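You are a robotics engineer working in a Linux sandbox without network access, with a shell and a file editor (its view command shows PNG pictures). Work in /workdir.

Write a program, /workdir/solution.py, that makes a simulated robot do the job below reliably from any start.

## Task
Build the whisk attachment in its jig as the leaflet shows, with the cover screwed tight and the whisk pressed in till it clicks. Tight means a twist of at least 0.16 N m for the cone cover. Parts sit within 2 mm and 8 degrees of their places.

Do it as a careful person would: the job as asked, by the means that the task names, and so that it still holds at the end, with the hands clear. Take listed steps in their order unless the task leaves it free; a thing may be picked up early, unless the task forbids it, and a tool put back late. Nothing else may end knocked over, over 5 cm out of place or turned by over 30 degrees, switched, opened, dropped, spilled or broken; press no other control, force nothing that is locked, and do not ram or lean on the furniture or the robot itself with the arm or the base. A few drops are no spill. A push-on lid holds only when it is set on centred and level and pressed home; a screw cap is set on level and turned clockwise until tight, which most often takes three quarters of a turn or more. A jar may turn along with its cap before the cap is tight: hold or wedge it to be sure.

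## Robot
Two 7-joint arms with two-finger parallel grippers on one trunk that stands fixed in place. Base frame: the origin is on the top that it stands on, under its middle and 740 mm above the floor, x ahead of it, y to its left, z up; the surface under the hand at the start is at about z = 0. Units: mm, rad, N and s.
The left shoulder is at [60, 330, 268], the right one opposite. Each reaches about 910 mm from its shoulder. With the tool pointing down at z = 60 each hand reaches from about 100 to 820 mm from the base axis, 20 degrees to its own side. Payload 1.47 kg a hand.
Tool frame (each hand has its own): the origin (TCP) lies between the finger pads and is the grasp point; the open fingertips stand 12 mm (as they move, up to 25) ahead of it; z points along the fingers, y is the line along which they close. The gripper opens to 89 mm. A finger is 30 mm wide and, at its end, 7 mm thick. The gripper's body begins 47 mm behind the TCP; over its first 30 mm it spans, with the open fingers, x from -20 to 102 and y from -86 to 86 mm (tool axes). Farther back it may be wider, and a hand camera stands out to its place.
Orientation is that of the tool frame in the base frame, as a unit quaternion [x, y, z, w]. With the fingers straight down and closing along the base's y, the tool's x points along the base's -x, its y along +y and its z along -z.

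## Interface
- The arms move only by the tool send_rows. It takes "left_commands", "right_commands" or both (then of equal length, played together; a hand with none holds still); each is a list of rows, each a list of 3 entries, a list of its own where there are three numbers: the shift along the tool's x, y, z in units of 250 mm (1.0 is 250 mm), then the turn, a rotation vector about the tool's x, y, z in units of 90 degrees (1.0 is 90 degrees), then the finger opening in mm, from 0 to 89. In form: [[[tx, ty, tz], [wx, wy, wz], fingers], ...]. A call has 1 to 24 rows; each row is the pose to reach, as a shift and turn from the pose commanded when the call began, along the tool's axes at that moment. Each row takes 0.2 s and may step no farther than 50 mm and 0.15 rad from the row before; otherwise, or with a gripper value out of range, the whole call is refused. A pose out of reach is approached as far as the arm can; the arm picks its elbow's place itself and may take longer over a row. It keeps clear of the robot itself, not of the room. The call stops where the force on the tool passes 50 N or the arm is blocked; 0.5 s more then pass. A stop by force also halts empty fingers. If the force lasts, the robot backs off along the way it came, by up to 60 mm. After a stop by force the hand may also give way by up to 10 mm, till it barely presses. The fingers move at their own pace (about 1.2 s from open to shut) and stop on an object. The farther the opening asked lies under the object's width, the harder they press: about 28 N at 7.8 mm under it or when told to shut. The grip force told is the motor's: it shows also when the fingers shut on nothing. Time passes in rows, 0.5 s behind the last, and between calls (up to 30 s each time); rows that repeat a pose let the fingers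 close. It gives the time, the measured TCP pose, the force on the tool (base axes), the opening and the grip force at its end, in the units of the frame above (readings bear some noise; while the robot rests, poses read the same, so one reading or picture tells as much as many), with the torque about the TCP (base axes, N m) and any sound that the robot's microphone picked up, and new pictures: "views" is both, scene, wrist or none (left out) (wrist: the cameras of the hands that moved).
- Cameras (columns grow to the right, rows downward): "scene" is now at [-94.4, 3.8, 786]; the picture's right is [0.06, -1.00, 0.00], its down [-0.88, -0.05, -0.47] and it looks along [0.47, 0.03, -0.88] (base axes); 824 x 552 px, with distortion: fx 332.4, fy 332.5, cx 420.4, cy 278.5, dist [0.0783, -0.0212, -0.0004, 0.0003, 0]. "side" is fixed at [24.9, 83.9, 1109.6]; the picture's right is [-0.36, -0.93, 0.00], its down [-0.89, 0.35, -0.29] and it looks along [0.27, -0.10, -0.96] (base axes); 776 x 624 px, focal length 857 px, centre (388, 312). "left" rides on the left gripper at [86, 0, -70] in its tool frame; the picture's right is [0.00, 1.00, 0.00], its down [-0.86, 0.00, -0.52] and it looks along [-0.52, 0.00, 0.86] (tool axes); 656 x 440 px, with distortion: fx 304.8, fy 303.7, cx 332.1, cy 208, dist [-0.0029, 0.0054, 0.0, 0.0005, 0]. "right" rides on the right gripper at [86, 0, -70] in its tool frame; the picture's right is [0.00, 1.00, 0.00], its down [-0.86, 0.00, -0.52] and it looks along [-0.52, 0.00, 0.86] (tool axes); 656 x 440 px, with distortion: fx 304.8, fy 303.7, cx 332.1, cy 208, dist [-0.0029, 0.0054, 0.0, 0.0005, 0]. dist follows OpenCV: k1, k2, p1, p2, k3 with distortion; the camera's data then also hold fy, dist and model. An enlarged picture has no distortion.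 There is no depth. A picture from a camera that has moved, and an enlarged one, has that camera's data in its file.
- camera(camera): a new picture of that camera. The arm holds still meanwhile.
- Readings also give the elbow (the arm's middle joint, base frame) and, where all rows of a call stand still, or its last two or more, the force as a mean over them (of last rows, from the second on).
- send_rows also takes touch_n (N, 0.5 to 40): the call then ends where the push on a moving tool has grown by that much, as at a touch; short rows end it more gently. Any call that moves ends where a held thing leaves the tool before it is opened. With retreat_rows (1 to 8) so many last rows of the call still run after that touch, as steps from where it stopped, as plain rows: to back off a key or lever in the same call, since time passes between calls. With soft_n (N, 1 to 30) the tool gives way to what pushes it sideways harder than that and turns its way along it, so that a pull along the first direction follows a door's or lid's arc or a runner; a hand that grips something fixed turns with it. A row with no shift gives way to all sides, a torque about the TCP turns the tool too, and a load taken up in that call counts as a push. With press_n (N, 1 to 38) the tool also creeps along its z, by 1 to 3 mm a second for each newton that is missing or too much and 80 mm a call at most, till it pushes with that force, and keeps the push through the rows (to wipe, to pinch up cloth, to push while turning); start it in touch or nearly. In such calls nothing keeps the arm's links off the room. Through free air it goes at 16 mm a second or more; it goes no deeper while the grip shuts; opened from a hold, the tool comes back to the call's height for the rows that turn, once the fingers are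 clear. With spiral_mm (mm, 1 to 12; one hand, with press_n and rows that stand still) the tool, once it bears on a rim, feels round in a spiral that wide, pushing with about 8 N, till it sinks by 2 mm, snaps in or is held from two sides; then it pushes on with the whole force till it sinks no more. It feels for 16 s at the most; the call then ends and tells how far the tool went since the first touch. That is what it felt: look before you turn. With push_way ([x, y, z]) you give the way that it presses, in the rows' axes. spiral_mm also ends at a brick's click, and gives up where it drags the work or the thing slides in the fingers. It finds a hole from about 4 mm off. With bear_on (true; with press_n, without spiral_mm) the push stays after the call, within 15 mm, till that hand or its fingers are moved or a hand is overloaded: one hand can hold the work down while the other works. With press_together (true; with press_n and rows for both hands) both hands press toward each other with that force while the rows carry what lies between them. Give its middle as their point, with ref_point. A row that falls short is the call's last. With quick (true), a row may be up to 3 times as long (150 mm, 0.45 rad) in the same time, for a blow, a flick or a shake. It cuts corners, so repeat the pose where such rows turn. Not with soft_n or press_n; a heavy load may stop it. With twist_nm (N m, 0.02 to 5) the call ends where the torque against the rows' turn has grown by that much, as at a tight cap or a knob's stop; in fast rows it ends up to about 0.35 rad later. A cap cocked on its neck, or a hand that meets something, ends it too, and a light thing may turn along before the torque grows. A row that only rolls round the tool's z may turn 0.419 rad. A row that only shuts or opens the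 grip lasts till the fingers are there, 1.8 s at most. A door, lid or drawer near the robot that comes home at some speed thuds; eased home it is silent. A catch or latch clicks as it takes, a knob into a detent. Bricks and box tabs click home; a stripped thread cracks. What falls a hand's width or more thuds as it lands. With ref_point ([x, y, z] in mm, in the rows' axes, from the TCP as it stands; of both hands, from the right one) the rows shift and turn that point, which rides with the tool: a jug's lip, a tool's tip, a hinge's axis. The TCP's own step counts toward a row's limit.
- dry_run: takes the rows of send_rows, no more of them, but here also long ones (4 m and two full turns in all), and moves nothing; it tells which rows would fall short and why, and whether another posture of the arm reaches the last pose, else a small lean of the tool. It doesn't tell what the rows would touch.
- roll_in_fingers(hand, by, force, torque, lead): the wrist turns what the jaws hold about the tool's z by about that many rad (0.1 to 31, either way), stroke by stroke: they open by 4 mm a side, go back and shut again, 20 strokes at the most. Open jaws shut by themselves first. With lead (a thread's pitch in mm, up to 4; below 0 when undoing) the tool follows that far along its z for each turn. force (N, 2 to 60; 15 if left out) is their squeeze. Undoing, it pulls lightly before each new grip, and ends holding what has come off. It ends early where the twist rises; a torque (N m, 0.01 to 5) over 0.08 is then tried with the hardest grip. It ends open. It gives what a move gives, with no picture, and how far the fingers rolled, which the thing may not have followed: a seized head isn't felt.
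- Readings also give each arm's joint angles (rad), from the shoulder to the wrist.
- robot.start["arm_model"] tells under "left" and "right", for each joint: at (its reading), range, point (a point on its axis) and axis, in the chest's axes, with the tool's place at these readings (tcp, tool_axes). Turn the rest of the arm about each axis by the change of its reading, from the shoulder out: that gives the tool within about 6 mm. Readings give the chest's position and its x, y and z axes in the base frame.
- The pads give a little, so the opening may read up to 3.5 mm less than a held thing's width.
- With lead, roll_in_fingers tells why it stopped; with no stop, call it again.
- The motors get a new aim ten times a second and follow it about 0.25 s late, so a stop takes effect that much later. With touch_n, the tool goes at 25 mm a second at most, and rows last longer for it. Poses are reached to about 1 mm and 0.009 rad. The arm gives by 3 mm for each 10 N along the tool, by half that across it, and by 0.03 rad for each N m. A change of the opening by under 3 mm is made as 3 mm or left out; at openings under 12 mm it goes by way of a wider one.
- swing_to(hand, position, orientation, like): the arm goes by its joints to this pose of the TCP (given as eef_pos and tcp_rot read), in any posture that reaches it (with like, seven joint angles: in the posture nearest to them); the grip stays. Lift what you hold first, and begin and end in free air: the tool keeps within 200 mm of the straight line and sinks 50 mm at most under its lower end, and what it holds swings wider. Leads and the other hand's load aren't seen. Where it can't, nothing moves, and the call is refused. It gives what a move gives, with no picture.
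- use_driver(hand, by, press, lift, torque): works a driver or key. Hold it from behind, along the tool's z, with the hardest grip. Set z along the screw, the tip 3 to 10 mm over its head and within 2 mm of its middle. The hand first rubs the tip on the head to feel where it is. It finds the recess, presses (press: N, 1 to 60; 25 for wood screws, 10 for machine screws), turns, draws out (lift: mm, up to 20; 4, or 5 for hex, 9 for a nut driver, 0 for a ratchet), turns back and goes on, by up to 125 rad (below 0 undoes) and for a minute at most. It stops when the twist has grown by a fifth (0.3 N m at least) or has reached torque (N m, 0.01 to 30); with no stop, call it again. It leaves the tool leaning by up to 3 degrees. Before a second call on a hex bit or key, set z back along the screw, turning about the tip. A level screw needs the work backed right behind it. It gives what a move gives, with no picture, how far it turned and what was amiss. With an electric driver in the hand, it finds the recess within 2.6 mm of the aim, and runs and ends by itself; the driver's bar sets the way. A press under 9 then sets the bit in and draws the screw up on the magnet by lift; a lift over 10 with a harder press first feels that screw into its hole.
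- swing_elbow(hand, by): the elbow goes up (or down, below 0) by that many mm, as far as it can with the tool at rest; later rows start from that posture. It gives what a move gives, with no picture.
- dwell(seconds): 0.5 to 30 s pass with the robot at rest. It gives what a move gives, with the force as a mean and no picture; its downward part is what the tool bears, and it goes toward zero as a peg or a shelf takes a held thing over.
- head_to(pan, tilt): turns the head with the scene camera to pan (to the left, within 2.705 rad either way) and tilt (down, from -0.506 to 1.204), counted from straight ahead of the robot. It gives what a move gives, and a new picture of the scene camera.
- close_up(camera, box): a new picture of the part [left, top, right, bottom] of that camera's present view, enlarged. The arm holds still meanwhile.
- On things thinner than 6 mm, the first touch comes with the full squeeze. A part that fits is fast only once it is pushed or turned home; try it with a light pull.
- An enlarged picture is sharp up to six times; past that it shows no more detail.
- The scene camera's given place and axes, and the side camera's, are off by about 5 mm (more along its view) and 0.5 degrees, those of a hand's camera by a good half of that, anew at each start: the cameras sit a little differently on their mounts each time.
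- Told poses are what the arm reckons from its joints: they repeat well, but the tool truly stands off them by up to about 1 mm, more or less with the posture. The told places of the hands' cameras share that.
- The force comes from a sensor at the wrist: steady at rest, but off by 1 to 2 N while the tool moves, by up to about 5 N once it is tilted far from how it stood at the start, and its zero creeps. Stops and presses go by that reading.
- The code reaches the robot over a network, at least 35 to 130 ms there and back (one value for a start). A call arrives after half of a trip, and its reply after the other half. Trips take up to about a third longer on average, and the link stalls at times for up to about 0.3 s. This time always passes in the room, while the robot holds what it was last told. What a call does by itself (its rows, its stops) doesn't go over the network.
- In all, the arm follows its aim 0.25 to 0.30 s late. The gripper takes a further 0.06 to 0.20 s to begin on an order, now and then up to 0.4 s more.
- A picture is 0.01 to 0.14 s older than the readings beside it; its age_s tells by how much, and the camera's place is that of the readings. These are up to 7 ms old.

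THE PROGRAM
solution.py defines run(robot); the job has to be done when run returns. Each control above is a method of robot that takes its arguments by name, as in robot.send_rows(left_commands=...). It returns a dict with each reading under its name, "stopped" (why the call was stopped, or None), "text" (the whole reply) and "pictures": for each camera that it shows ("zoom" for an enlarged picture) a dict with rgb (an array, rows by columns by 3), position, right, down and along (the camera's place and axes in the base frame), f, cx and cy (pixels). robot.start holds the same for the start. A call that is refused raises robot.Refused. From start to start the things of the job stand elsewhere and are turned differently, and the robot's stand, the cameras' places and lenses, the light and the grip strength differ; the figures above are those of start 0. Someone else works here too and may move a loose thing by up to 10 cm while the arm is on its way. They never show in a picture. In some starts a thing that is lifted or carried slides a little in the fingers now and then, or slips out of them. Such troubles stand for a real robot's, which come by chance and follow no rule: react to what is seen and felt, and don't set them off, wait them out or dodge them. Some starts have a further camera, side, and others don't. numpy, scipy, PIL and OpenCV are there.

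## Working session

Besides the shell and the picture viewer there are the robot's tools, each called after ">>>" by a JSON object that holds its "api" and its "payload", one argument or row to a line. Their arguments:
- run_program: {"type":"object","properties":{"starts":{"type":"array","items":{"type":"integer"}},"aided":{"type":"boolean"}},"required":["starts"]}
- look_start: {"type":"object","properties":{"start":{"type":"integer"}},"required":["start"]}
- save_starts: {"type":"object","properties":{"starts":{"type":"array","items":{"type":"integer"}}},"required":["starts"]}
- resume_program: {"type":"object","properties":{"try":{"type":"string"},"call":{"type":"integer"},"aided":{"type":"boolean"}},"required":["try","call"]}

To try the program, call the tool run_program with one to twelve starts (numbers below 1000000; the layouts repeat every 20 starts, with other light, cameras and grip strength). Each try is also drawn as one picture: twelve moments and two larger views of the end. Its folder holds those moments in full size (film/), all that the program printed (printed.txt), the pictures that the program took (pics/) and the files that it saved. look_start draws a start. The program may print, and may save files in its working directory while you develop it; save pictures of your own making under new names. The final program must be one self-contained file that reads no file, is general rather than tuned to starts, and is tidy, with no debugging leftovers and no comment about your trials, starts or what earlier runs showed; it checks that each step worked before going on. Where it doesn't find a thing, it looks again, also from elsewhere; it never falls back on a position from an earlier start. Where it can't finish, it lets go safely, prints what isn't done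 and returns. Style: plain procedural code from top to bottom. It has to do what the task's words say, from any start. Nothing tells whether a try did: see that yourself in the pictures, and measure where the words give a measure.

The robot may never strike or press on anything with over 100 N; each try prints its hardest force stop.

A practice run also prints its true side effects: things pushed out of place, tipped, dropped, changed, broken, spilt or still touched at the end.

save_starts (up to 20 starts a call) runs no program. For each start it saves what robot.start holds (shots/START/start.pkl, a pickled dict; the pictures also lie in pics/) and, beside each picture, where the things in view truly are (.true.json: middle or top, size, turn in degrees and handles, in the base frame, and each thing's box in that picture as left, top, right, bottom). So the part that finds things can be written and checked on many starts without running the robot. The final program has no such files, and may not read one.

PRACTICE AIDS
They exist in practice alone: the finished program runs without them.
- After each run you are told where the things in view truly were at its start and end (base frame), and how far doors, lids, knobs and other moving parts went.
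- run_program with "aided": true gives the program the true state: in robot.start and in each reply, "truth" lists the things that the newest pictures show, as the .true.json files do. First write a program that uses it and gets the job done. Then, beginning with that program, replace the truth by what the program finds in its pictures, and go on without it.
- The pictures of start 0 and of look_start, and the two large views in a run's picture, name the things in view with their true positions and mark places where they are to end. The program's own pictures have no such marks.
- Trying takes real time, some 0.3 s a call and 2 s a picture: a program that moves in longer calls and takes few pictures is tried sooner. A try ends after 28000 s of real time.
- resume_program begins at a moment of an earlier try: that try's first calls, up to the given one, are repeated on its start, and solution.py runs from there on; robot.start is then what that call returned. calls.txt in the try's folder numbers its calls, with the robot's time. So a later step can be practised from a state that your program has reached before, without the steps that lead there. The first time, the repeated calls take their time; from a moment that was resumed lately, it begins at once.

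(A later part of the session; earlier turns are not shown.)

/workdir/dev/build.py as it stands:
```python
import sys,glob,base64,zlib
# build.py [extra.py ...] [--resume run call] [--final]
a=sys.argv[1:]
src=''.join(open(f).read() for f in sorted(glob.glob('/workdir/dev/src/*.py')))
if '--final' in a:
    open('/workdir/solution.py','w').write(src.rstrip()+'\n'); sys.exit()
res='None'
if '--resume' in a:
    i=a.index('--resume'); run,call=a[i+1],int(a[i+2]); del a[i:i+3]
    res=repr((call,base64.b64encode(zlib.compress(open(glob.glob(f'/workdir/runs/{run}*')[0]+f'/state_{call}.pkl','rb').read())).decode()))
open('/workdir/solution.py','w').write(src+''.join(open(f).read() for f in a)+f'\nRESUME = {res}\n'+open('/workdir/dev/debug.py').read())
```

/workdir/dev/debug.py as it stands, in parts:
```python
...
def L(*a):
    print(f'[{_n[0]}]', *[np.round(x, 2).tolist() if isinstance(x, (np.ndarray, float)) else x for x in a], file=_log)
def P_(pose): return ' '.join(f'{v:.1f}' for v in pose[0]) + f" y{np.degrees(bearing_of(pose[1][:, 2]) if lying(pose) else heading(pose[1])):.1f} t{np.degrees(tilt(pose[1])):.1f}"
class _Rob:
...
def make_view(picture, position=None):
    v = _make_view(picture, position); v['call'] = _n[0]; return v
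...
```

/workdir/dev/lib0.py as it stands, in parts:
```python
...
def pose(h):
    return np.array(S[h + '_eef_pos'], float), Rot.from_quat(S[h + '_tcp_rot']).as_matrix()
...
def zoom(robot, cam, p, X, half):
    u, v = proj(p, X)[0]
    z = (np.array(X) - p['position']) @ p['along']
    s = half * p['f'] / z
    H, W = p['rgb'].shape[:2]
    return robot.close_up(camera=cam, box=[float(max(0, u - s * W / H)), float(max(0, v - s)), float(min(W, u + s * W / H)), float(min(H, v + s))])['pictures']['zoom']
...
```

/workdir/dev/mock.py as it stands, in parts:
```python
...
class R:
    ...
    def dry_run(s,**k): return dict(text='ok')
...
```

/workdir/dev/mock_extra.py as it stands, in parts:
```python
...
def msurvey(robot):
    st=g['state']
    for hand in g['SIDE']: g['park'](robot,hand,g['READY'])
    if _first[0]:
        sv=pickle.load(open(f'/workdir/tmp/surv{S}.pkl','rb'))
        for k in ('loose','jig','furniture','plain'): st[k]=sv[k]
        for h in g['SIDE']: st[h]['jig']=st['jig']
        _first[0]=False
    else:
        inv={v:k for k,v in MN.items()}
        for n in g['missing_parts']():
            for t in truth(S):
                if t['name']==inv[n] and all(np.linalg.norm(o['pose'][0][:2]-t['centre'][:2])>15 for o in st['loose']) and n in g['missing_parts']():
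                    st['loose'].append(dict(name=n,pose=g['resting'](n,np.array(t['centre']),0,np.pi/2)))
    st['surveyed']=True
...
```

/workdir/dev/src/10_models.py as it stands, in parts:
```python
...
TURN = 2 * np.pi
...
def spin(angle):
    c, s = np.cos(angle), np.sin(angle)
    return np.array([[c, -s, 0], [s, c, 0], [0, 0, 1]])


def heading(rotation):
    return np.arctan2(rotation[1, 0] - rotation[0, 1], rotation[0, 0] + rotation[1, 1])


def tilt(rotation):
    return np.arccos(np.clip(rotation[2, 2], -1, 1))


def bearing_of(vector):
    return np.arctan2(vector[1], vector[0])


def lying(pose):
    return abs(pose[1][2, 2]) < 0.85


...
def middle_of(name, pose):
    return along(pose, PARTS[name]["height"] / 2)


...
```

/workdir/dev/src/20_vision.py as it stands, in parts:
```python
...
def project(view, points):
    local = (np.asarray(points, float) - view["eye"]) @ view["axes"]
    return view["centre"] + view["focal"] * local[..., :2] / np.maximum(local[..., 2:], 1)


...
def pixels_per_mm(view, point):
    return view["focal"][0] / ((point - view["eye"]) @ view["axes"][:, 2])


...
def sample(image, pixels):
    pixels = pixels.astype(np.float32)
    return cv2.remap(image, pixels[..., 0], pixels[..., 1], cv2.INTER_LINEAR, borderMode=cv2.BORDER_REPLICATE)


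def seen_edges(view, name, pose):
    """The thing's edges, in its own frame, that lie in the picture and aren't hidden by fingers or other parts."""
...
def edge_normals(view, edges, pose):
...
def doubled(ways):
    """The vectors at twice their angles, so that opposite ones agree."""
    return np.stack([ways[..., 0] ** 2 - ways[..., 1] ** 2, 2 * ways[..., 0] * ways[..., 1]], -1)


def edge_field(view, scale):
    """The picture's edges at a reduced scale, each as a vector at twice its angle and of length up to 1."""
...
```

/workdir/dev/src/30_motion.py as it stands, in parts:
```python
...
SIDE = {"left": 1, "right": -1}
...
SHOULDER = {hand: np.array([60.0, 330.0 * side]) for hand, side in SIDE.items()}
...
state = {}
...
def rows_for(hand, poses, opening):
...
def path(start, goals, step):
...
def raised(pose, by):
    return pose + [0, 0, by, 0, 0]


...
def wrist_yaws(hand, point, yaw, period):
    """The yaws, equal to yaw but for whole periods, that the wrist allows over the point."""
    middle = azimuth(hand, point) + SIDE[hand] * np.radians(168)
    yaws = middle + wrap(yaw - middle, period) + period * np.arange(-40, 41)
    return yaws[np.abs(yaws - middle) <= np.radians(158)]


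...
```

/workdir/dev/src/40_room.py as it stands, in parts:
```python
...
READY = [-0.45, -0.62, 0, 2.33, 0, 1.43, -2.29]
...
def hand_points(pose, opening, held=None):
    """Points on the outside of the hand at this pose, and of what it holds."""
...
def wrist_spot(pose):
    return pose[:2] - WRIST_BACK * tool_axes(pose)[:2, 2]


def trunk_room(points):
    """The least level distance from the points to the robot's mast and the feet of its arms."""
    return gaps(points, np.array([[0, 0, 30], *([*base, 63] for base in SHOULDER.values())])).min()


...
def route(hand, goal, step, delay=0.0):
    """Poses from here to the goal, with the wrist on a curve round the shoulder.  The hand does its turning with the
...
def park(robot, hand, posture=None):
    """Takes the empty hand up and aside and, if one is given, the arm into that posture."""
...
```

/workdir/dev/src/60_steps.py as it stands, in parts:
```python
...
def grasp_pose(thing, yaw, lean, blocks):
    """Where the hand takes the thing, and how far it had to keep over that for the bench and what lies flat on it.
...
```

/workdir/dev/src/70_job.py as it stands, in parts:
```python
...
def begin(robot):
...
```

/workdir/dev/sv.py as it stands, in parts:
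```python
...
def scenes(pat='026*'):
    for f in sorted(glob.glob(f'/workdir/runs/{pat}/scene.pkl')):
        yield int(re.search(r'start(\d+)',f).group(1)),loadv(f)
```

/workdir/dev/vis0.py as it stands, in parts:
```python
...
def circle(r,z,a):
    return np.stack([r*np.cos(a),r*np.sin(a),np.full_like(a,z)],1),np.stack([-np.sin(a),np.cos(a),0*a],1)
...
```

View /workdir/tmp/m.jpg

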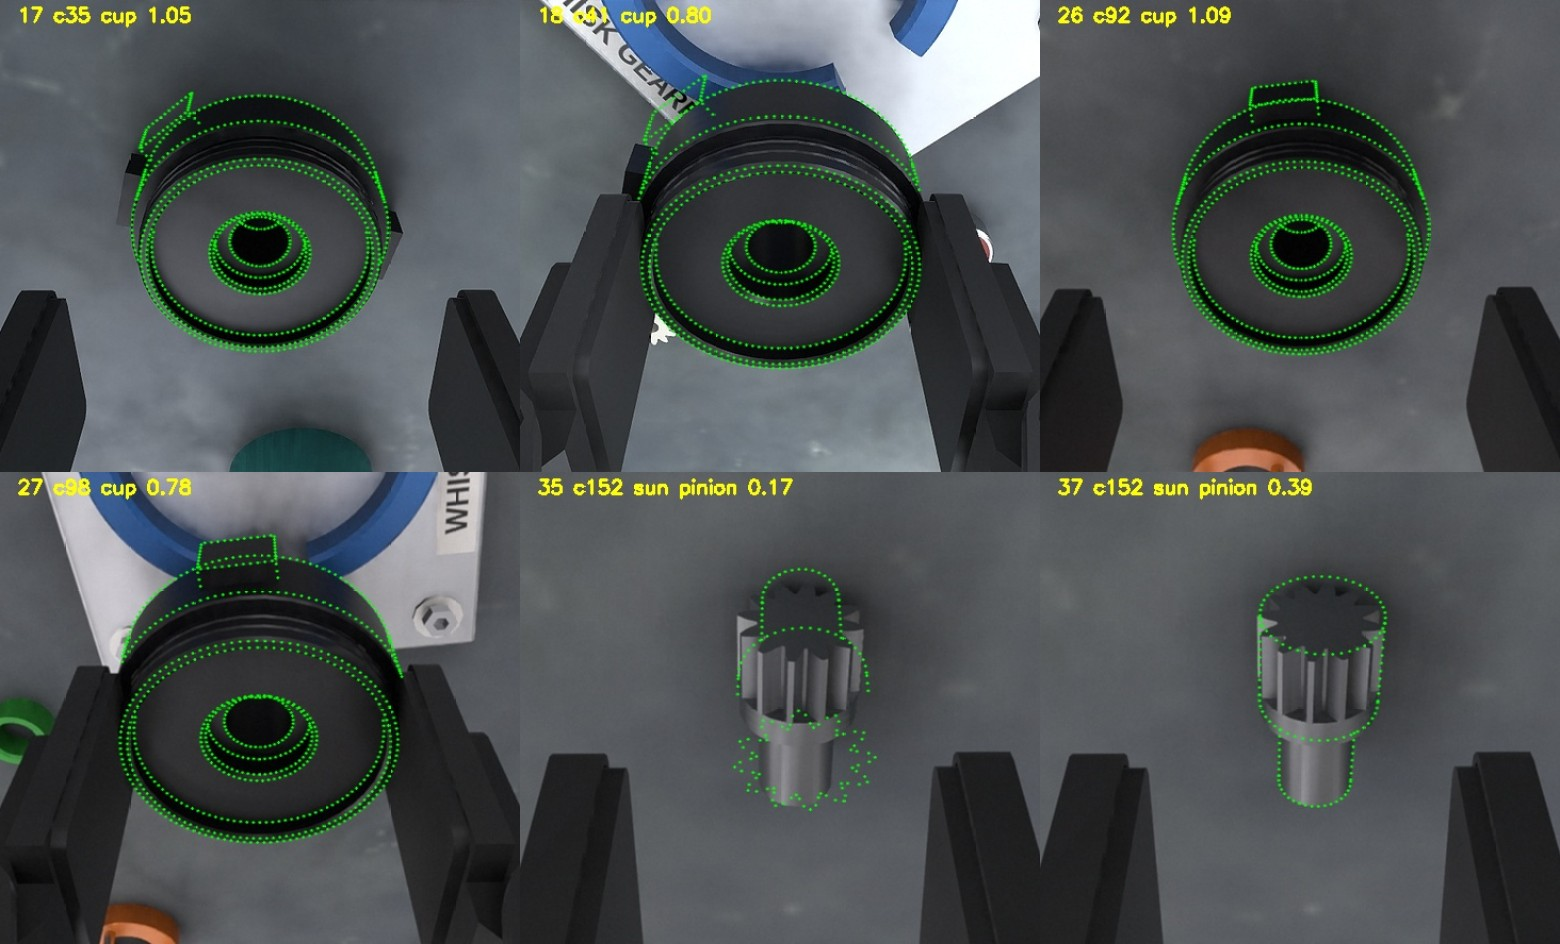

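```bash
cd /workdir && f(){ n=$(grep -n "TROUBLE" runs/030_start$1/log.txt | sed -n $2p | cut -d: -f1); sed -n "$((n-$3)),$((n+$4))p" runs/030_start$1/log.txt | sed 's/ q .* g / g /' | grep -v -E "swin|head" | cut -c1-260; echo; }; f 100 1 8 14; f 105 1 8 14; f 115 1 12 20; grep -h NOTED runs/030_start105/log.txt | cut -c1-300; awk '/NOTED/{print}' runs/030_start102/log.txt | grep sun | sed 's/.*\(sun pinion [0-9]* [-0-9]* *T*[0-9]*\).*/\1/' | grep "^sun" | head -20
```

```text
[146] >> take ring gear
[147] send l 247.4 319.0 195.9 63.7 y22.3 l-0.1 F -0.1 -0.3 0.1 T 0.01 g 0.0 w 60.8  
[148]   srch 48 ring gear 318.5 199.2 0.2 y6.7 t0.0 s 1.09
[149] send l 248.8 318.7 199.2 43.2 y22.3 l0.1 F -0.1 -0.2 0.0 T 0.01 g 0.0 w 60.8  
[150] send l 250.0 318.9 199.1 31.8 y22.3 l0.1 F -0.1 -0.2 0.0 T 0.01 g 0.1 w 60.8 touch=4 
[151] send l 251.8 318.9 199.2 31.9 y22.3 l0.0 F 0.0 -0.2 0.2 T 0.02 g 27.2 w 46.8  
[151] >> line_up left 0
[152] send l 253.8 387.7 77.6 48.8 y26.2 l0.2 F -0.2 -0.3 -0.1 T 0.0 g 1.7 w 1.5  stopped in row 7 (left hand): the held thing left the tool; the commanded pose is now the measured one
[152] TROUBLE the ring gear slipped out of the fingers
[152] >> survey
[153] send l 257.7 329.5 460.0 319.4 y74.5 l-0.0 F 0.0 -0.4 -0.1 T 0.01 g 22.5 w 0.0  
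[164] NOTED 4s whisk 571 -264 T83; cover 227 297; spindle 416 -412; bearing 238 -124; ring gear 351 149; seal 335 254; spacer 374 -222 MISSING []
[164] >> look_around
[164] >> take ring gear
[165] send l 278.5 349.9 149.1 63.4 y19.3 l-0.0 F -0.1 -0.3 0.0 T 0.01 g 0.2 w 60.0  
[166] send l 279.8 352.2 149.1 62.3 y19.3 l-0.0 F 0.0 -0.3 0.0 T 0.0 g 0.1 w 60.0  
[167]   srch 49 ring gear 351.4 152.1 0.0 y0.6 t0.0 s 1.1
[168] send l 281.2 351.8 152.2 43.8 y19.3 l-0.0 F 0.1 -0.4 -0.1 T 0.01 g 0.2 w 60.0  

[51] dry every row is in reach
[52] send l 110.6 226.1 180.7 58.7 y22.4 l0.1 F -0.2 0.0 0.0 T 0.01 g 0.0 w 34.0  
[53]   srch 21 bush 229.0 177.4 0.3 y-0.0 t0.0 s 1.04
[54] send l 111.8 229.0 177.5 38.6 y22.4 l-0.0 F -0.3 0.2 0.1 T 0.01 g 0.1 w 34.0  
[55] send l 112.8 228.6 177.4 31.3 y22.5 l-0.0 F 0.0 0.1 0.3 T 0.02 g 0.2 w 34.0 touch=4 
[56] send l 114.5 228.6 177.3 31.6 y22.4 l0.0 F 0.1 0.0 1.1 T 0.02 g 27.7 w 19.2  
[56] >> line_up left 0
[57] send l 116.2 308.1 82.8 43.5 y22.4 l-0.0 F 0.2 0.1 -0.1 T 0.02 g 21.1 w 0.0  stopped in row 6 (left hand): the held thing left the tool; the commanded pose is now the measured one
[57] TROUBLE the bush slipped out of the fingers
[57] >> survey
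[58] send l 120.4 329.2 460.7 320.0 y74.5 l0.3 F 0.1 0.0 -0.2 T 0.02 g 20.5 w 0.0  
[69] NOTED 10s whisk 315 -414 T83; cover 231 -163; ring gear 251 -13; carrier 149 -129; bearing 338 -256; sun pinion 335 -350; seal 302 22; bush 276 118; spindle 637 -396; spacer 255 -327; planet 438 -345; planet 453 -377; planet 518 -267 MISSING []
[69] >> look_around
[69] >> take bush
[70] send l 148.0 277.1 116.7 58.7 y26.1 l-0.0 F 0.0 0.3 0.4 T 0.01 g 0.1 w 34.0  
[71]   srch 22 bush 279.2 114.9 0.3 y-0.0 t0.0 s 1.03
[72] send l 149.2 278.7 115.2 38.5 y25.7 l-0.0 F 0.2 0.0 -0.1 T 0.02 g 0.2 w 34.0  
[73] send l 150.3 279.5 114.7 30.9 y25.7 l-0.0 F 0.2 0.0 0.2 T 0.02 g 0.1 w 34.0 touch=4 

[50]   fit 20 cup 379.0 -49.4 9.3 y90.4 t0.5 s 0.86
[50] MARK 1 fitted
[50] >> take bush
[51] dry every row is in reach
[52] send l 101.5 146.0 86.7 58.1 y-17.2 l-0.2 F -0.2 -0.1 0.1 T -0.01 g 0.1 w 34.6  
[53]   srch 21 bush 144.3 88.7 -0.1 y0.0 t0.0 s 1.06
[54] send l 102.7 145.5 88.4 37.8 y-17.0 l0.4 F 0.0 0.2 0.0 T 0.01 g 0.0 w 34.6  
[55] send l 103.8 144.0 88.7 31.3 y-17.1 l-0.1 F 0.0 -0.1 0.4 T 0.0 g 0.0 w 34.6 touch=4 
[56] send l 105.4 144.0 88.1 33.0 y-17.2 l-0.1 F -0.8 1.0 6.0 T 0.0 g 21.9 w 0.0  
[57] send l 107.3 143.9 88.1 33.5 y-17.2 l0.1 F -0.3 -0.8 1.4 T -0.01 g 0.1 w 3.4  
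[58] send l 108.1 143.6 89.4 39.1 y-17.2 l-0.2 F -0.1 0.0 -0.1 T 0.0 g 0.0 w 4.2  
[59] send l 109.2 143.6 88.9 39.1 y-17.2 l-0.2 F -0.2 0.0 0.2 T 0.01 g 0.0 w 9.9  
[59] TROUBLE the fingers didn't shut on the bush
[59] >> survey
[60] send l 113.2 330.4 460.8 320.0 y74.6 l0.3 F -0.1 0.0 -0.1 T 0.01 g 0.1 w 9.9  
[71] NOTED 8s whisk 447 -354 T83; cover 334 284; ring gear 224 -62; spindle 382 -334; carrier 200 247; bush 148 90; bearing 267 -353; planet 348 -167; planet 302 -140; spacer 278 16; planet 470 -60; seal 331 204; sun pinion 274 -239 MISSING []
[71] >> look_around
[71] >> take bush
[72] dry every row is in reach
[73] send l 138.2 149.7 89.1 58.3 y22.3 l-0.0 F -0.4 0.1 0.1 T 0.0 g 0.0 w 33.8  
[74]   srch 22 bush 147.1 92.5 0.0 y-0.0 t0.0 s 1.05
[75] send l 139.7 147.5 92.0 38.8 y22.3 l-0.0 F -0.3 -0.1 0.2 T 0.01 g 0.0 w 33.8  
[76] send l 140.7 146.6 92.3 30.7 y22.3 l-0.0 F -0.3 0.1 0.2 T -0.01 g 0.0 w 33.8 touch=4 
[77] send l 142.4 146.5 92.3 30.7 y22.3 l-0.0 F 0.0 -0.1 0.3 T 0.0 g 27.8 w 20.1  
[77] >> line_up left 0
[78] send l 146.0 411.3 -32.9 77.0 y25.5 l-0.3 F -0.2 0.1 -0.1 T -0.01 g 27.9 w 20.1  
[79] send l 147.3 409.6 -35.2 76.5 y24.7 l0.2 F 0.0 0.0 0.1 T 0.0 g 27.6 w 20.1  
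[80]   fit 23 bush 409.9 -35.3 45.9 y2.5 t0.3 s 0.89

[32] NOTED 13s whisk 316 -414 T83; cup 146 32; carrier 149 -129; ring gear 251 -13; cover 231 -163; bearing 338 -256; sun pinion 335 -350; bush 226 181; seal 302 22; spacer 255 -327; spindle 637 -396; planet 438 -345; planet 518 -267; planet 453 -377 MISSING []
[69] NOTED 10s whisk 315 -414 T83; cover 231 -163; ring gear 251 -13; carrier 149 -129; bearing 338 -256; sun pinion 335 -350; seal 302 22; bush 276 118; spindle 637 -396; spacer 255 -327; planet 438 -345; planet 453 -377; planet 518 -267 MISSING []
[290] NOTED 1s whisk 316 -414 T83; seal 379 -68 MISSING []
sun pinion 272 46
sun pinion 272 46
sun pinion 259 19 T90
sun pinion 70 401 
sun pinion 578 167 
sun pinion 66 -407 
```

```bash
cd /workdir && cat dev/replay.py; grep -h -E "(srch|fit) [0-9]+ cup" runs/030_*/log.txt | head -50; ls runs/030_start102/pics | head -8; cat runs/030_start102/calls.txt | sed -n 33,38p | cut -c1-200
```

```text
import pickle,glob,cv2,numpy as np
from scipy.optimize import least_squares
src=''.join(open(f).read() for f in sorted(glob.glob('/workdir/dev/src/*.py'))); exec(src)
def load(run,k):
    r=[r for r in pickle.load(open(glob.glob(f'/workdir/runs/{run}*')[0]+'/fits.pkl','rb')) if r['k']==k][0]
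    ref=cv2.imread(glob.glob(f'/workdir/runs/{run}*')[0]+f'/fit{k:03d}.jpg').astype(float)
    ims=[cv2.imread(f) for f in glob.glob(f'/workdir/runs/{run}*/pics/*.png')]
    im=min((i for i in ims if i.shape==ref.shape),key=lambda i:np.abs(i-ref).mean())
    A=r['view']['axes']
    v=make_view(dict(rgb=im[:,:,::-1],right=A[:,0],down=A[:,1],along=A[:,2],position=r['view']['eye'],f=1,cx=0,cy=0)); v.update(r['view'])
    return v,r
if __name__=='__main__':
    v1,_=load('022',5); v2,r2=load('023',5)
    # rectified picture on the plane through the axis facing the camera
    out=[]
    for v in (v1,v2):
        R=spin(np.radians(138)) @ Rotation.from_rotvec([0,np.radians(83),0]).as_matrix(); p=np.array([265,-365,15.3])-R[:,2]*79.5
        n=np.cross(R[:,2],v['eye']-(p+80*R[:,2])); n/=np.linalg.norm(n)
        a,b=np.meshgrid(np.arange(-10,170,1/8),np.arange(-32,32,1/8))
        im=sample(v['rgb'],project(v,p+a[...,None]*R[:,2]+b[...,None]*n))[:,:,::-1].copy()
        for z in range(0,170,10): cv2.line(im,((z+10)*8,0),((z+10)*8,512),(0,200,0),1); cv2.putText(im,str(z),((z+10)*8,12),0,.45,(0,255,255),1)
        for r in range(-30,31,10): cv2.line(im,(0,(r+32)*8),(1440,(r+32)*8),(0,200,0),1)
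        out.append(im)
    cv2.imwrite('/workdir/tmp/m.jpg',np.vstack(out))
[34]   srch 17 cup 160.5 -26.5 0.8 y134.7 t0.1 s 1.09
[39]   fit 18 cup 370.4 -98.0 26.7 y90.0 t0.9 s 0.86
[47]   fit 20 cup 381.6 -49.4 8.9 y89.9 t0.8 s 0.87
[57]   fit 23 cup 380.0 -49.8 9.2 y-155.3 t0.1 s 0.77
[34]   srch 17 cup 362.8 392.3 0.8 y91.8 t0.0 s 1.1
[39]   fit 18 cup 418.2 80.9 28.0 y90.1 t0.3 s 0.82
[47]   fit 20 cup 380.6 49.9 9.2 y90.6 t0.5 s 0.87
[56]   fit 23 cup 380.8 49.5 9.2 y90.6 t0.1 s 0.82
[35]   srch 17 cup 197.8 217.0 0.8 y-126.0 t0.0 s 1.05
[41]   fit 18 cup 349.3 -38.4 28.9 y88.7 t0.5 s 0.8
[49]   fit 20 cup 350.0 -38.8 28.7 y89.8 t0.7 s 0.82
[57]   fit 22 cup 349.7 -38.7 28.9 y90.3 t1.1 s 0.83
[65]   fit 24 cup 349.9 -39.1 28.4 y90.1 t1.0 s 0.83
[92]   srch 26 cup 360.8 148.4 0.5 y-139.5 t0.1 s 1.09
[98]   fit 27 cup 387.4 48.1 28.4 y-89.2 t0.2 s 0.78
[106]   fit 29 cup 381.7 -0.6 9.3 y-89.4 t0.3 s 0.83
[115]   fit 32 cup 381.5 -1.3 9.2 y30.6 t0.0 s 0.79
[37]   srch 17 cup 149.1 30.1 1.1 y2.1 t0.1 s 0.9
[42]   fit 18 cup 459.0 -142.8 28.0 y-44.9 t0.4 s 0.84
[50]   fit 20 cup 411.1 -155.6 9.1 y-45.1 t0.6 s 0.84
[77]   fit 24 cup 410.8 -155.6 9.1 y24.9 t0.0 s 0.75
[36]   srch 17 cup 351.2 100.3 0.6 y154.2 t0.0 s 1.1
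[41]   fit 18 cup 418.4 -80.0 27.1 y89.8 t0.9 s 0.83
[50]   fit 20 cup 379.0 -49.4 9.3 y90.4 t0.5 s 0.86
[81]   fit 24 cup 379.0 -49.9 9.2 y-149.6 t0.1 s 0.8
[33]   srch 17 cup 436.3 118.9 0.7 y-160.5 t0.0 s 1.06
[38]   fit 18 cup 366.5 48.6 27.4 y-89.9 t0.5 s 0.78
[46]   fit 20 cup 380.9 1.5 9.2 y-89.8 t0.5 s 0.8
[56]   fit 23 cup 379.5 0.1 9.5 y-30.4 t0.0 s 0.78
000_left.json
000_left.png
000_right.json
000_right.png
000_scene.json
000_scene.png
000_side.json
000_side.png
33 76.4 s send_rows
34 78.6 s send_rows
35 78.7 s close_up
36 80.3 s send_rows
37 81.3 s send_rows
38 82.9 s send_rows
```

```bash
cd /workdir && ls runs/030_start102/pics | sed -n 9,60p | grep png | tr '\n' ' '; cat runs/030_start102/pics/$(ls runs/030_start102/pics | grep json | sed -n 22p) | head -c 600; du -sh runs; df -h /workdir | tail -1
```

```text
007_scene.png 008_zoom.png 009_zoom.png 010_zoom.png 011_zoom.png 012_zoom.png 013_zoom.png 020_zoom.png 022_zoom.png 025_zoom.png 027_zoom.png 031_zoom.png 034_zoom.png 037_zoom.png 039_zoom.png 045_zoom.png 053_zoom.png 054_zoom.png 063_zoom.png 064_zoom.png 073_zoom.png 074_zoom.png 083_zoom.png 084_zoom.png 1000_zoom.png 1001_zoom.png {"position": [402.2, 28.8, 137.4], "right": [0.7746, -0.6325, 0.0026], "down": [-0.5408, -0.6602, 0.5213], "along": [-0.328, -0.4052, -0.8534], "f": 404.5, "cx": 328.0, "cy": 277.9, "age_s": 0.035}6.3G	runs
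/dev/vda        252G  8.1G   74G  10% /
```

```bash
cd /workdir && cat > dev/replay.py <<'EOF'
import pickle,glob,cv2,json,os,numpy as np,functools,sys,time
src=''.join(open(f).read() for f in sorted(glob.glob('/workdir/dev/src/*.py'))); exec(src)
@functools.lru_cache(None)
def index(d): return [(f,json.load(open(f))) for f in glob.glob(d+'/pics/*zoom.json')]
@functools.lru_cache(None)
def fits(run): return pickle.load(open(glob.glob(f'/workdir/runs/{run}*')[0]+'/fits.pkl','rb'))
def load(run,k):
    d=glob.glob(f'/workdir/runs/{run}*')[0]; r=[r for r in fits(run) if r['k']==k][0]; V=r['view']
    f,j=min(index(d),key=lambda x:abs(x[1]['f']-V['focal'][0])*10+abs(x[1]['cx']-.5-V['centre'][0])+abs(x[1]['cy']-.5-V['centre'][1])+np.linalg.norm(x[1]['position']-V['eye'])+50*np.linalg.norm(x[1]['right']-V['axes'][:,0]))
    A=V['axes']
    v=make_view(dict(rgb=cv2.imread(f[:-4]+'png')[:,:,::-1],right=A[:,0],down=A[:,1],along=A[:,2],position=V['eye'],f=1,cx=0,cy=0)); v.update(V)
    return v,r
def overlay(v,name,pose,text='',zoom=1):
    im=cv2.resize(v['rgb'][:,:,::-1],None,fx=zoom,fy=zoom,interpolation=cv2.INTER_CUBIC); e=seen_edges(v,name,pose)
    for a,b in (project(v,e[:,:3]@pose[1].T+pose[0])+.5)*zoom-.5: cv2.circle(im,(int(a*8),int(b*8)),6,(0,255,0),-1,cv2.LINE_AA,3)
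    cv2.putText(im,text,(100*zoom,20),0,.6,(0,255,255),2); return im
def montage(ims,n=3,W=520):
    ims=[cv2.resize(i[:,(i.shape[1]-int(i.shape[0]*1.1))//2:][:,:int(i.shape[0]*1.1)],(W,int(W/1.1)),interpolation=cv2.INTER_AREA) for i in ims]
    n=min(n,len(ims))
    while len(ims)%n: ims.append(ims[0]*0)
    cv2.imwrite('/workdir/tmp/m.jpg',np.vstack([np.hstack(ims[k:k+n]) for k in range(0,len(ims),n)]),[1,90])
def P_(pose): return ' '.join(f'{v:.1f}' for v in pose[0]) + f" y{np.degrees(bearing_of(pose[1][:, 2]) if lying(pose) else heading(pose[1])):.1f} t{np.degrees(tilt(pose[1])):.1f}"
EOF
cat > /tmp/c1.py <<'EOF'
import sys; sys.path.insert(0,'/workdir/dev'); from replay import *
v,r=load('030_start102',17); p=r['out']
im1=overlay(v,'cup',(p[0],spin(np.radians(-90))),zoom=2)
v,r=load('030_start102',18); p=r['out']
im2=overlay(v,'cup',(p[0],p[1]@spin(np.radians(36))),zoom=2)
g=lambda im:np.uint8(255*(im/255.)**0.6)
montage([g(im1),g(im2)],2,800)
EOF
OMP_NUM_THREADS=1 python /tmp/c1.py
```

```text
(no output)
```

View /workdir/tmp/m.jpg

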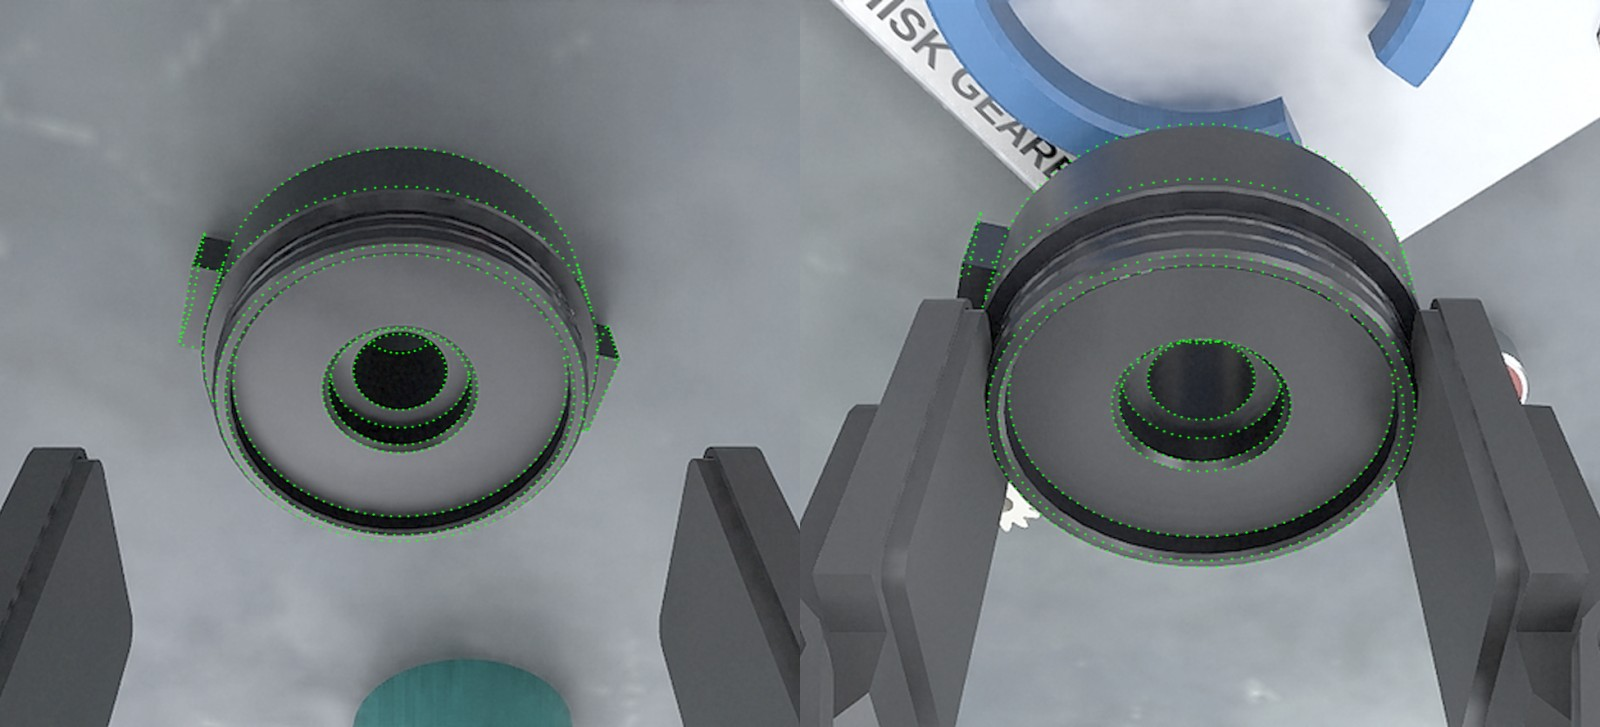

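```bash
cd /workdir && cat > /tmp/c2.py <<'EOF'
import sys; sys.path.insert(0,'/workdir/dev'); from replay import *
def agree(view,name,pose,fine):
    edges=seen_edges(view,name,pose); pixels,normals=edge_normals(view,edges,pose)
    field,scale=edge_field(view,np.clip(fine/pixels_per_mm(view,pose[0]),0.2,1))
    return (sample(field,(pixels[None]+0.5)*scale-0.5)[0]*doubled(normals)).sum(1),edges
cases=[(100,17,134.7),(100,18,90),(101,17,92),(101,18,90),(102,17,90),(102,18,125),(102,26,-139.5),(102,27,-89),(105,17,2),(105,18,-45),(115,17,154),(115,18,90),(118,17,-160),(118,18,90)]
for s,k,t in cases:
    v,r=load(f'030_start{s}',k); p=r['out']; out=[]
    turns=np.arange(0,180,3)
    for fine in (2,3):
      for mode in (0,1):
        sc=[]
        for a in turns:
            pose=(p[0],p[1]@spin(np.radians(t+a)-heading(p[1])))
            g,e=agree(v,'cup',pose,fine)
            if mode: g=g[np.hypot(e[:,0],e[:,1])>29]
            sc.append((g-0.25).sum())
        sc=np.array(sc); near=(turns<=6)|(turns>=174); far=(turns>12)&(turns<168)
        out.append(f'{(turns[sc.argmax()]+90)%180-90:4d} {sc[near].max()-sc[far].max():5.1f}')
    print(s,k,' | '.join(out))
EOF
OMP_NUM_THREADS=1 python /tmp/c2.py
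```

```text
100 17    0   2.6 |    0   4.5 |    0   5.3 |    0   9.1
100 18    0  21.1 |    0  19.0 |    0  21.3 |    0  20.5
101 17    0  20.4 |    0  18.5 |    0  22.9 |    0  22.0
101 18    0  15.9 |    0  16.5 |    0  19.0 |    0  18.8
102 17    0   9.5 |    0  10.7 |    0  14.9 |    0  14.7
102 18    3   4.7 |    3   5.5 |    3   4.2 |    3   5.1
102 26    0  10.1 |    0  10.3 |    0  15.4 |    0  14.3
102 27    0  18.1 |    0  16.9 |    0  19.1 |    0  18.6
105 17    0  27.2 |    0  27.5 |    0  30.0 |    0  29.8
105 18    0  15.2 |    0  14.2 |    0  17.9 |    0  14.9
115 17    0  19.5 |    0  19.8 |    0  20.1 |    0  22.0
115 18    0  17.1 |    0  16.2 |    0  18.5 |    0  18.2
118 17    0   8.0 |    0   7.8 |    0   9.4 |    0   9.5
118 18    0  21.3 |    0  19.4 |    0  24.3 |    0  21.1
```

```bash
cd /workdir && cat > /tmp/p1.py <<'EOF'
import sys; sys.path.insert(0,'/workdir/dev'); from sv import *
V={S%20:v for S,v in list(scenes('026*'))+list(scenes('029*')) if S%20 in (6,7,8,13,19,14)}
ims=[]
for S,c,h in ((6,(505,-300),90),(7,(110,-260),130),(8,(490,-240),110),(13,(390,-20),110),(19,(170,-280),150),(14,(440,-60),110)):
    v=V[S]; st=pickle.load(open(f'/workdir/tmp/surv{S}.pkl','rb'))
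    p=project(v,[*c,10]); k=pixels_per_mm(v,np.array([*c,10]))*h; z=260/k
    M=np.array([[z,0,260-z*p[0]],[0,z,260-z*p[1]]]); im=cv2.warpAffine(v['rgb'][:,:,::-1],M,(520,520),flags=cv2.INTER_CUBIC)
    for t in st['loose']:
        e=seen_edges(v,t['name'],t['pose'])[::3]
        for a,b in project(v,e[:,:3]@t['pose'][1].T+t['pose'][0])@M[:,:2].T+M[:,2]: cv2.circle(im,(int(a),int(b)),1,(0,255,0),-1)
    cv2.putText(im,str(S),(10,25),0,.8,(0,255,255),2); ims.append(im)
    print(S,[(t['name'],t['pose'][0].round().tolist()) for t in st['loose'] if np.linalg.norm(middle_of(t['name'],t['pose'])[:2]-c)<h])
cv2.imwrite('/workdir/tmp/m.jpg',np.vstack([np.hstack(ims[:3]),np.hstack(ims[3:])]))
EOF
OMP_NUM_THREADS=1 python /tmp/p1.py
```

```text
6 [('planet', [520.0, -319.0, -0.0])]
7 [('bearing', [185.0, -283.0, 0.0]), ('planet', [227.0, -235.0, -0.0]), ('sun pinion', [83.0, -257.0, -0.0])]
8 [('whisk', [523.0, -199.0, 5.0]), ('spacer', [456.0, -258.0, 0.0])]
13 [('whisk', [339.0, -38.0, 14.0]), ('planet', [347.0, -97.0, -0.0]), ('seal', [292.0, -52.0, -0.0]), ('sun pinion', [449.0, 22.0, -0.0])]
19 [('whisk', [71.0, -243.0, 5.0])]
14 [('whisk', [418.0, -129.0, 5.0])]
```

View /workdir/tmp/m.jpg

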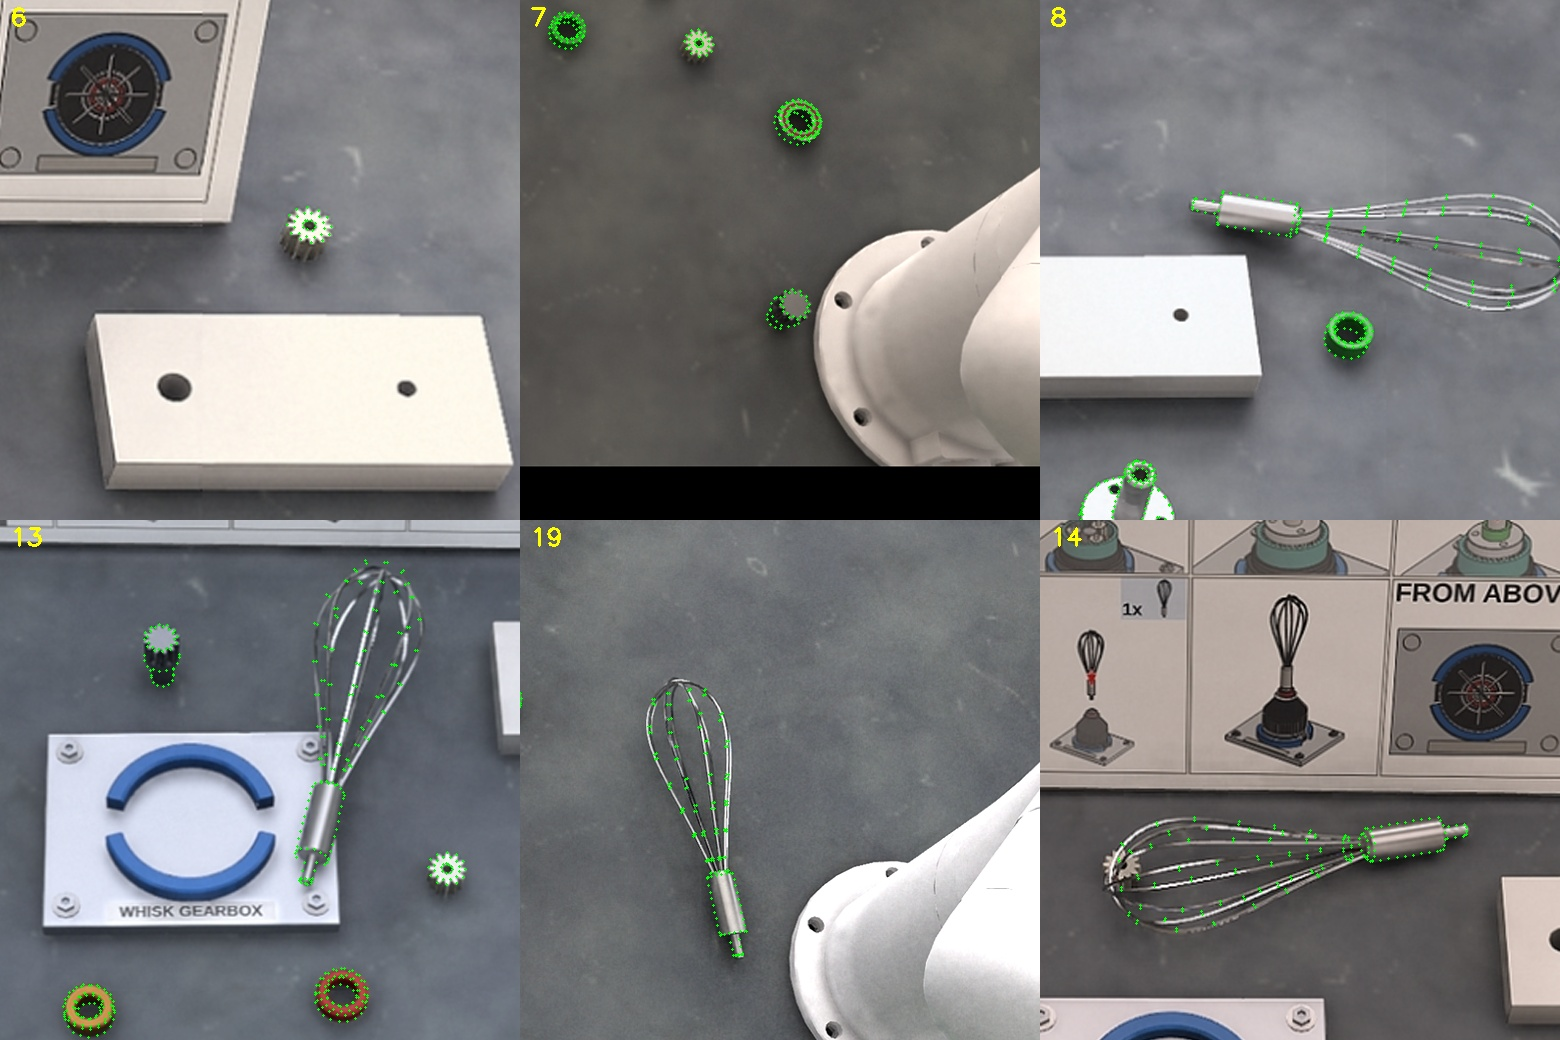

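```bash
cd /workdir && cat > dev/x8.py <<'EOF'

def run(robot):
    begin(robot)
    for hand in SIDE: park(robot, hand, READY)
    state['jig'] = (np.array([380., 0, 8]), np.eye(3))
    thing = dict(name='sun pinion', pose=(np.array([82., -257, 0]), np.eye(3)))
    away = bearing_of(thing['pose'][0][:2] - SHOULDER['right'])
    for hand in SIDE:
        for lean in (-0.7, -0.4, 0.9, 1.2):
            for off in (-75, -50, -25, 0, 25):
                for yaw in wrist_yaws(hand, thing['pose'][0], away + np.radians(off) + np.pi * (lean < 0), TURN):
                    pose, lift = grasp_pose(thing, yaw, lean, np.zeros((0, 4)))
                    pts = hand_points(pose, 24)
                    w = wrist_spot(pose)
                    if hand == 'right' and np.linalg.norm(w - SHOULDER[hand]) < 150: continue
                    poses = route(hand, raised(pose, 70), 60)
                    poses = [*poses[np.unique(np.linspace(1, len(poses) - 1, 16).astype(int))], raised(pose, 35), pose]
                    t = robot._r.dry_run(**{f"{hand}_commands": rows_for(hand, poses, 24)})["text"]
                    L(hand, lean, off, 'yaw', round(float(np.degrees(yaw))), 'lift', float(lift), 'trunk', round(float(trunk_room(pts[pts[:,2]>14]))), 'wrist', w.round(), len(poses), t[-330:].replace('hand would fall short','').replace('\n',' '))
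EOF
python dev/build.py dev/x8.py
```

```text
(no output)
```

>>> {"api": "run_program", "payload": {
  "starts": [7]
}}

```text
start 7: the program ran to its end; ended at 14 s after 35 calls; force stops 0; side effects: none; picture: runs/031_start7/film.png
truly, at the start (base frame, mm): gearbox cup middle [144.0, 9.0, 12.0], turned -132.0 degrees; wide bush middle [345.0, 181.0, 4.0], turned 10.0 degrees; sun pinion middle [81.0, -252.0, 15.0], turned -54.0 degrees; planet carrier middle [352.0, 411.0, 11.0], turned 175.0 degrees; planet gear middle [223.0, -229.0, 5.0], turned 69.0 degrees; planet gear middle [264.0, -214.0, 5.0], turned -78.0 degrees; planet gear middle [416.0, -76.0, 5.0], turned -66.0 degrees; ring gear middle [407.0, 124.0, 9.0], turned -4.0 degrees; output spindle middle [214.0, 114.0, 20.0], turned 85.0 degrees; spacer middle [233.0, -161.0, 4.0], turned -36.0 degrees; spindle bearing middle [181.0, -277.0, 4.0], turned -35.0 degrees; cone cover middle [297.0, 278.0, 26.0], turned 100.0 degrees; splash seal middle [235.0, -25.0, 4.0], turned -90.0 degrees; balloon whisk middle [343.0, -307.0, 15.0], turned 20.0 degrees; whisk holder middle [400.0, -200.0, 8.0], turned -90.0 degrees; leaflet middle [574.0, 20.0, 133.0], turned -90.0 degrees
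truly, at the end (base frame, mm): gearbox cup middle [144.0, 9.0, 12.0], turned -132.0 degrees; wide bush middle [345.0, 181.0, 4.0], turned 10.0 degrees; sun pinion middle [81.0, -252.0, 15.0], turned -54.0 degrees; planet carrier middle [352.0, 411.0, 11.0], turned 175.0 degrees; planet gear middle [223.0, -229.0, 5.0], turned 69.0 degrees; planet gear middle [264.0, -214.0, 5.0], turned -78.0 degrees; planet gear middle [416.0, -76.0, 5.0], turned -66.0 degrees; ring gear middle [407.0, 124.0, 9.0], turned -4.0 degrees; output spindle middle [214.0, 114.0, 20.0], turned 85.0 degrees; spacer middle [233.0, -161.0, 4.0], turned -36.0 degrees; spindle bearing middle [181.0, -277.0, 4.0], turned -35.0 degrees; cone cover middle [297.0, 278.0, 26.0], turned 100.0 degrees; splash seal middle [235.0, -25.0, 4.0], turned -90.0 degrees; balloon whisk middle [343.0, -307.0, 15.0], turned 20.0 degrees; whisk holder middle [400.0, -200.0, 8.0], turned -90.0 degrees
```

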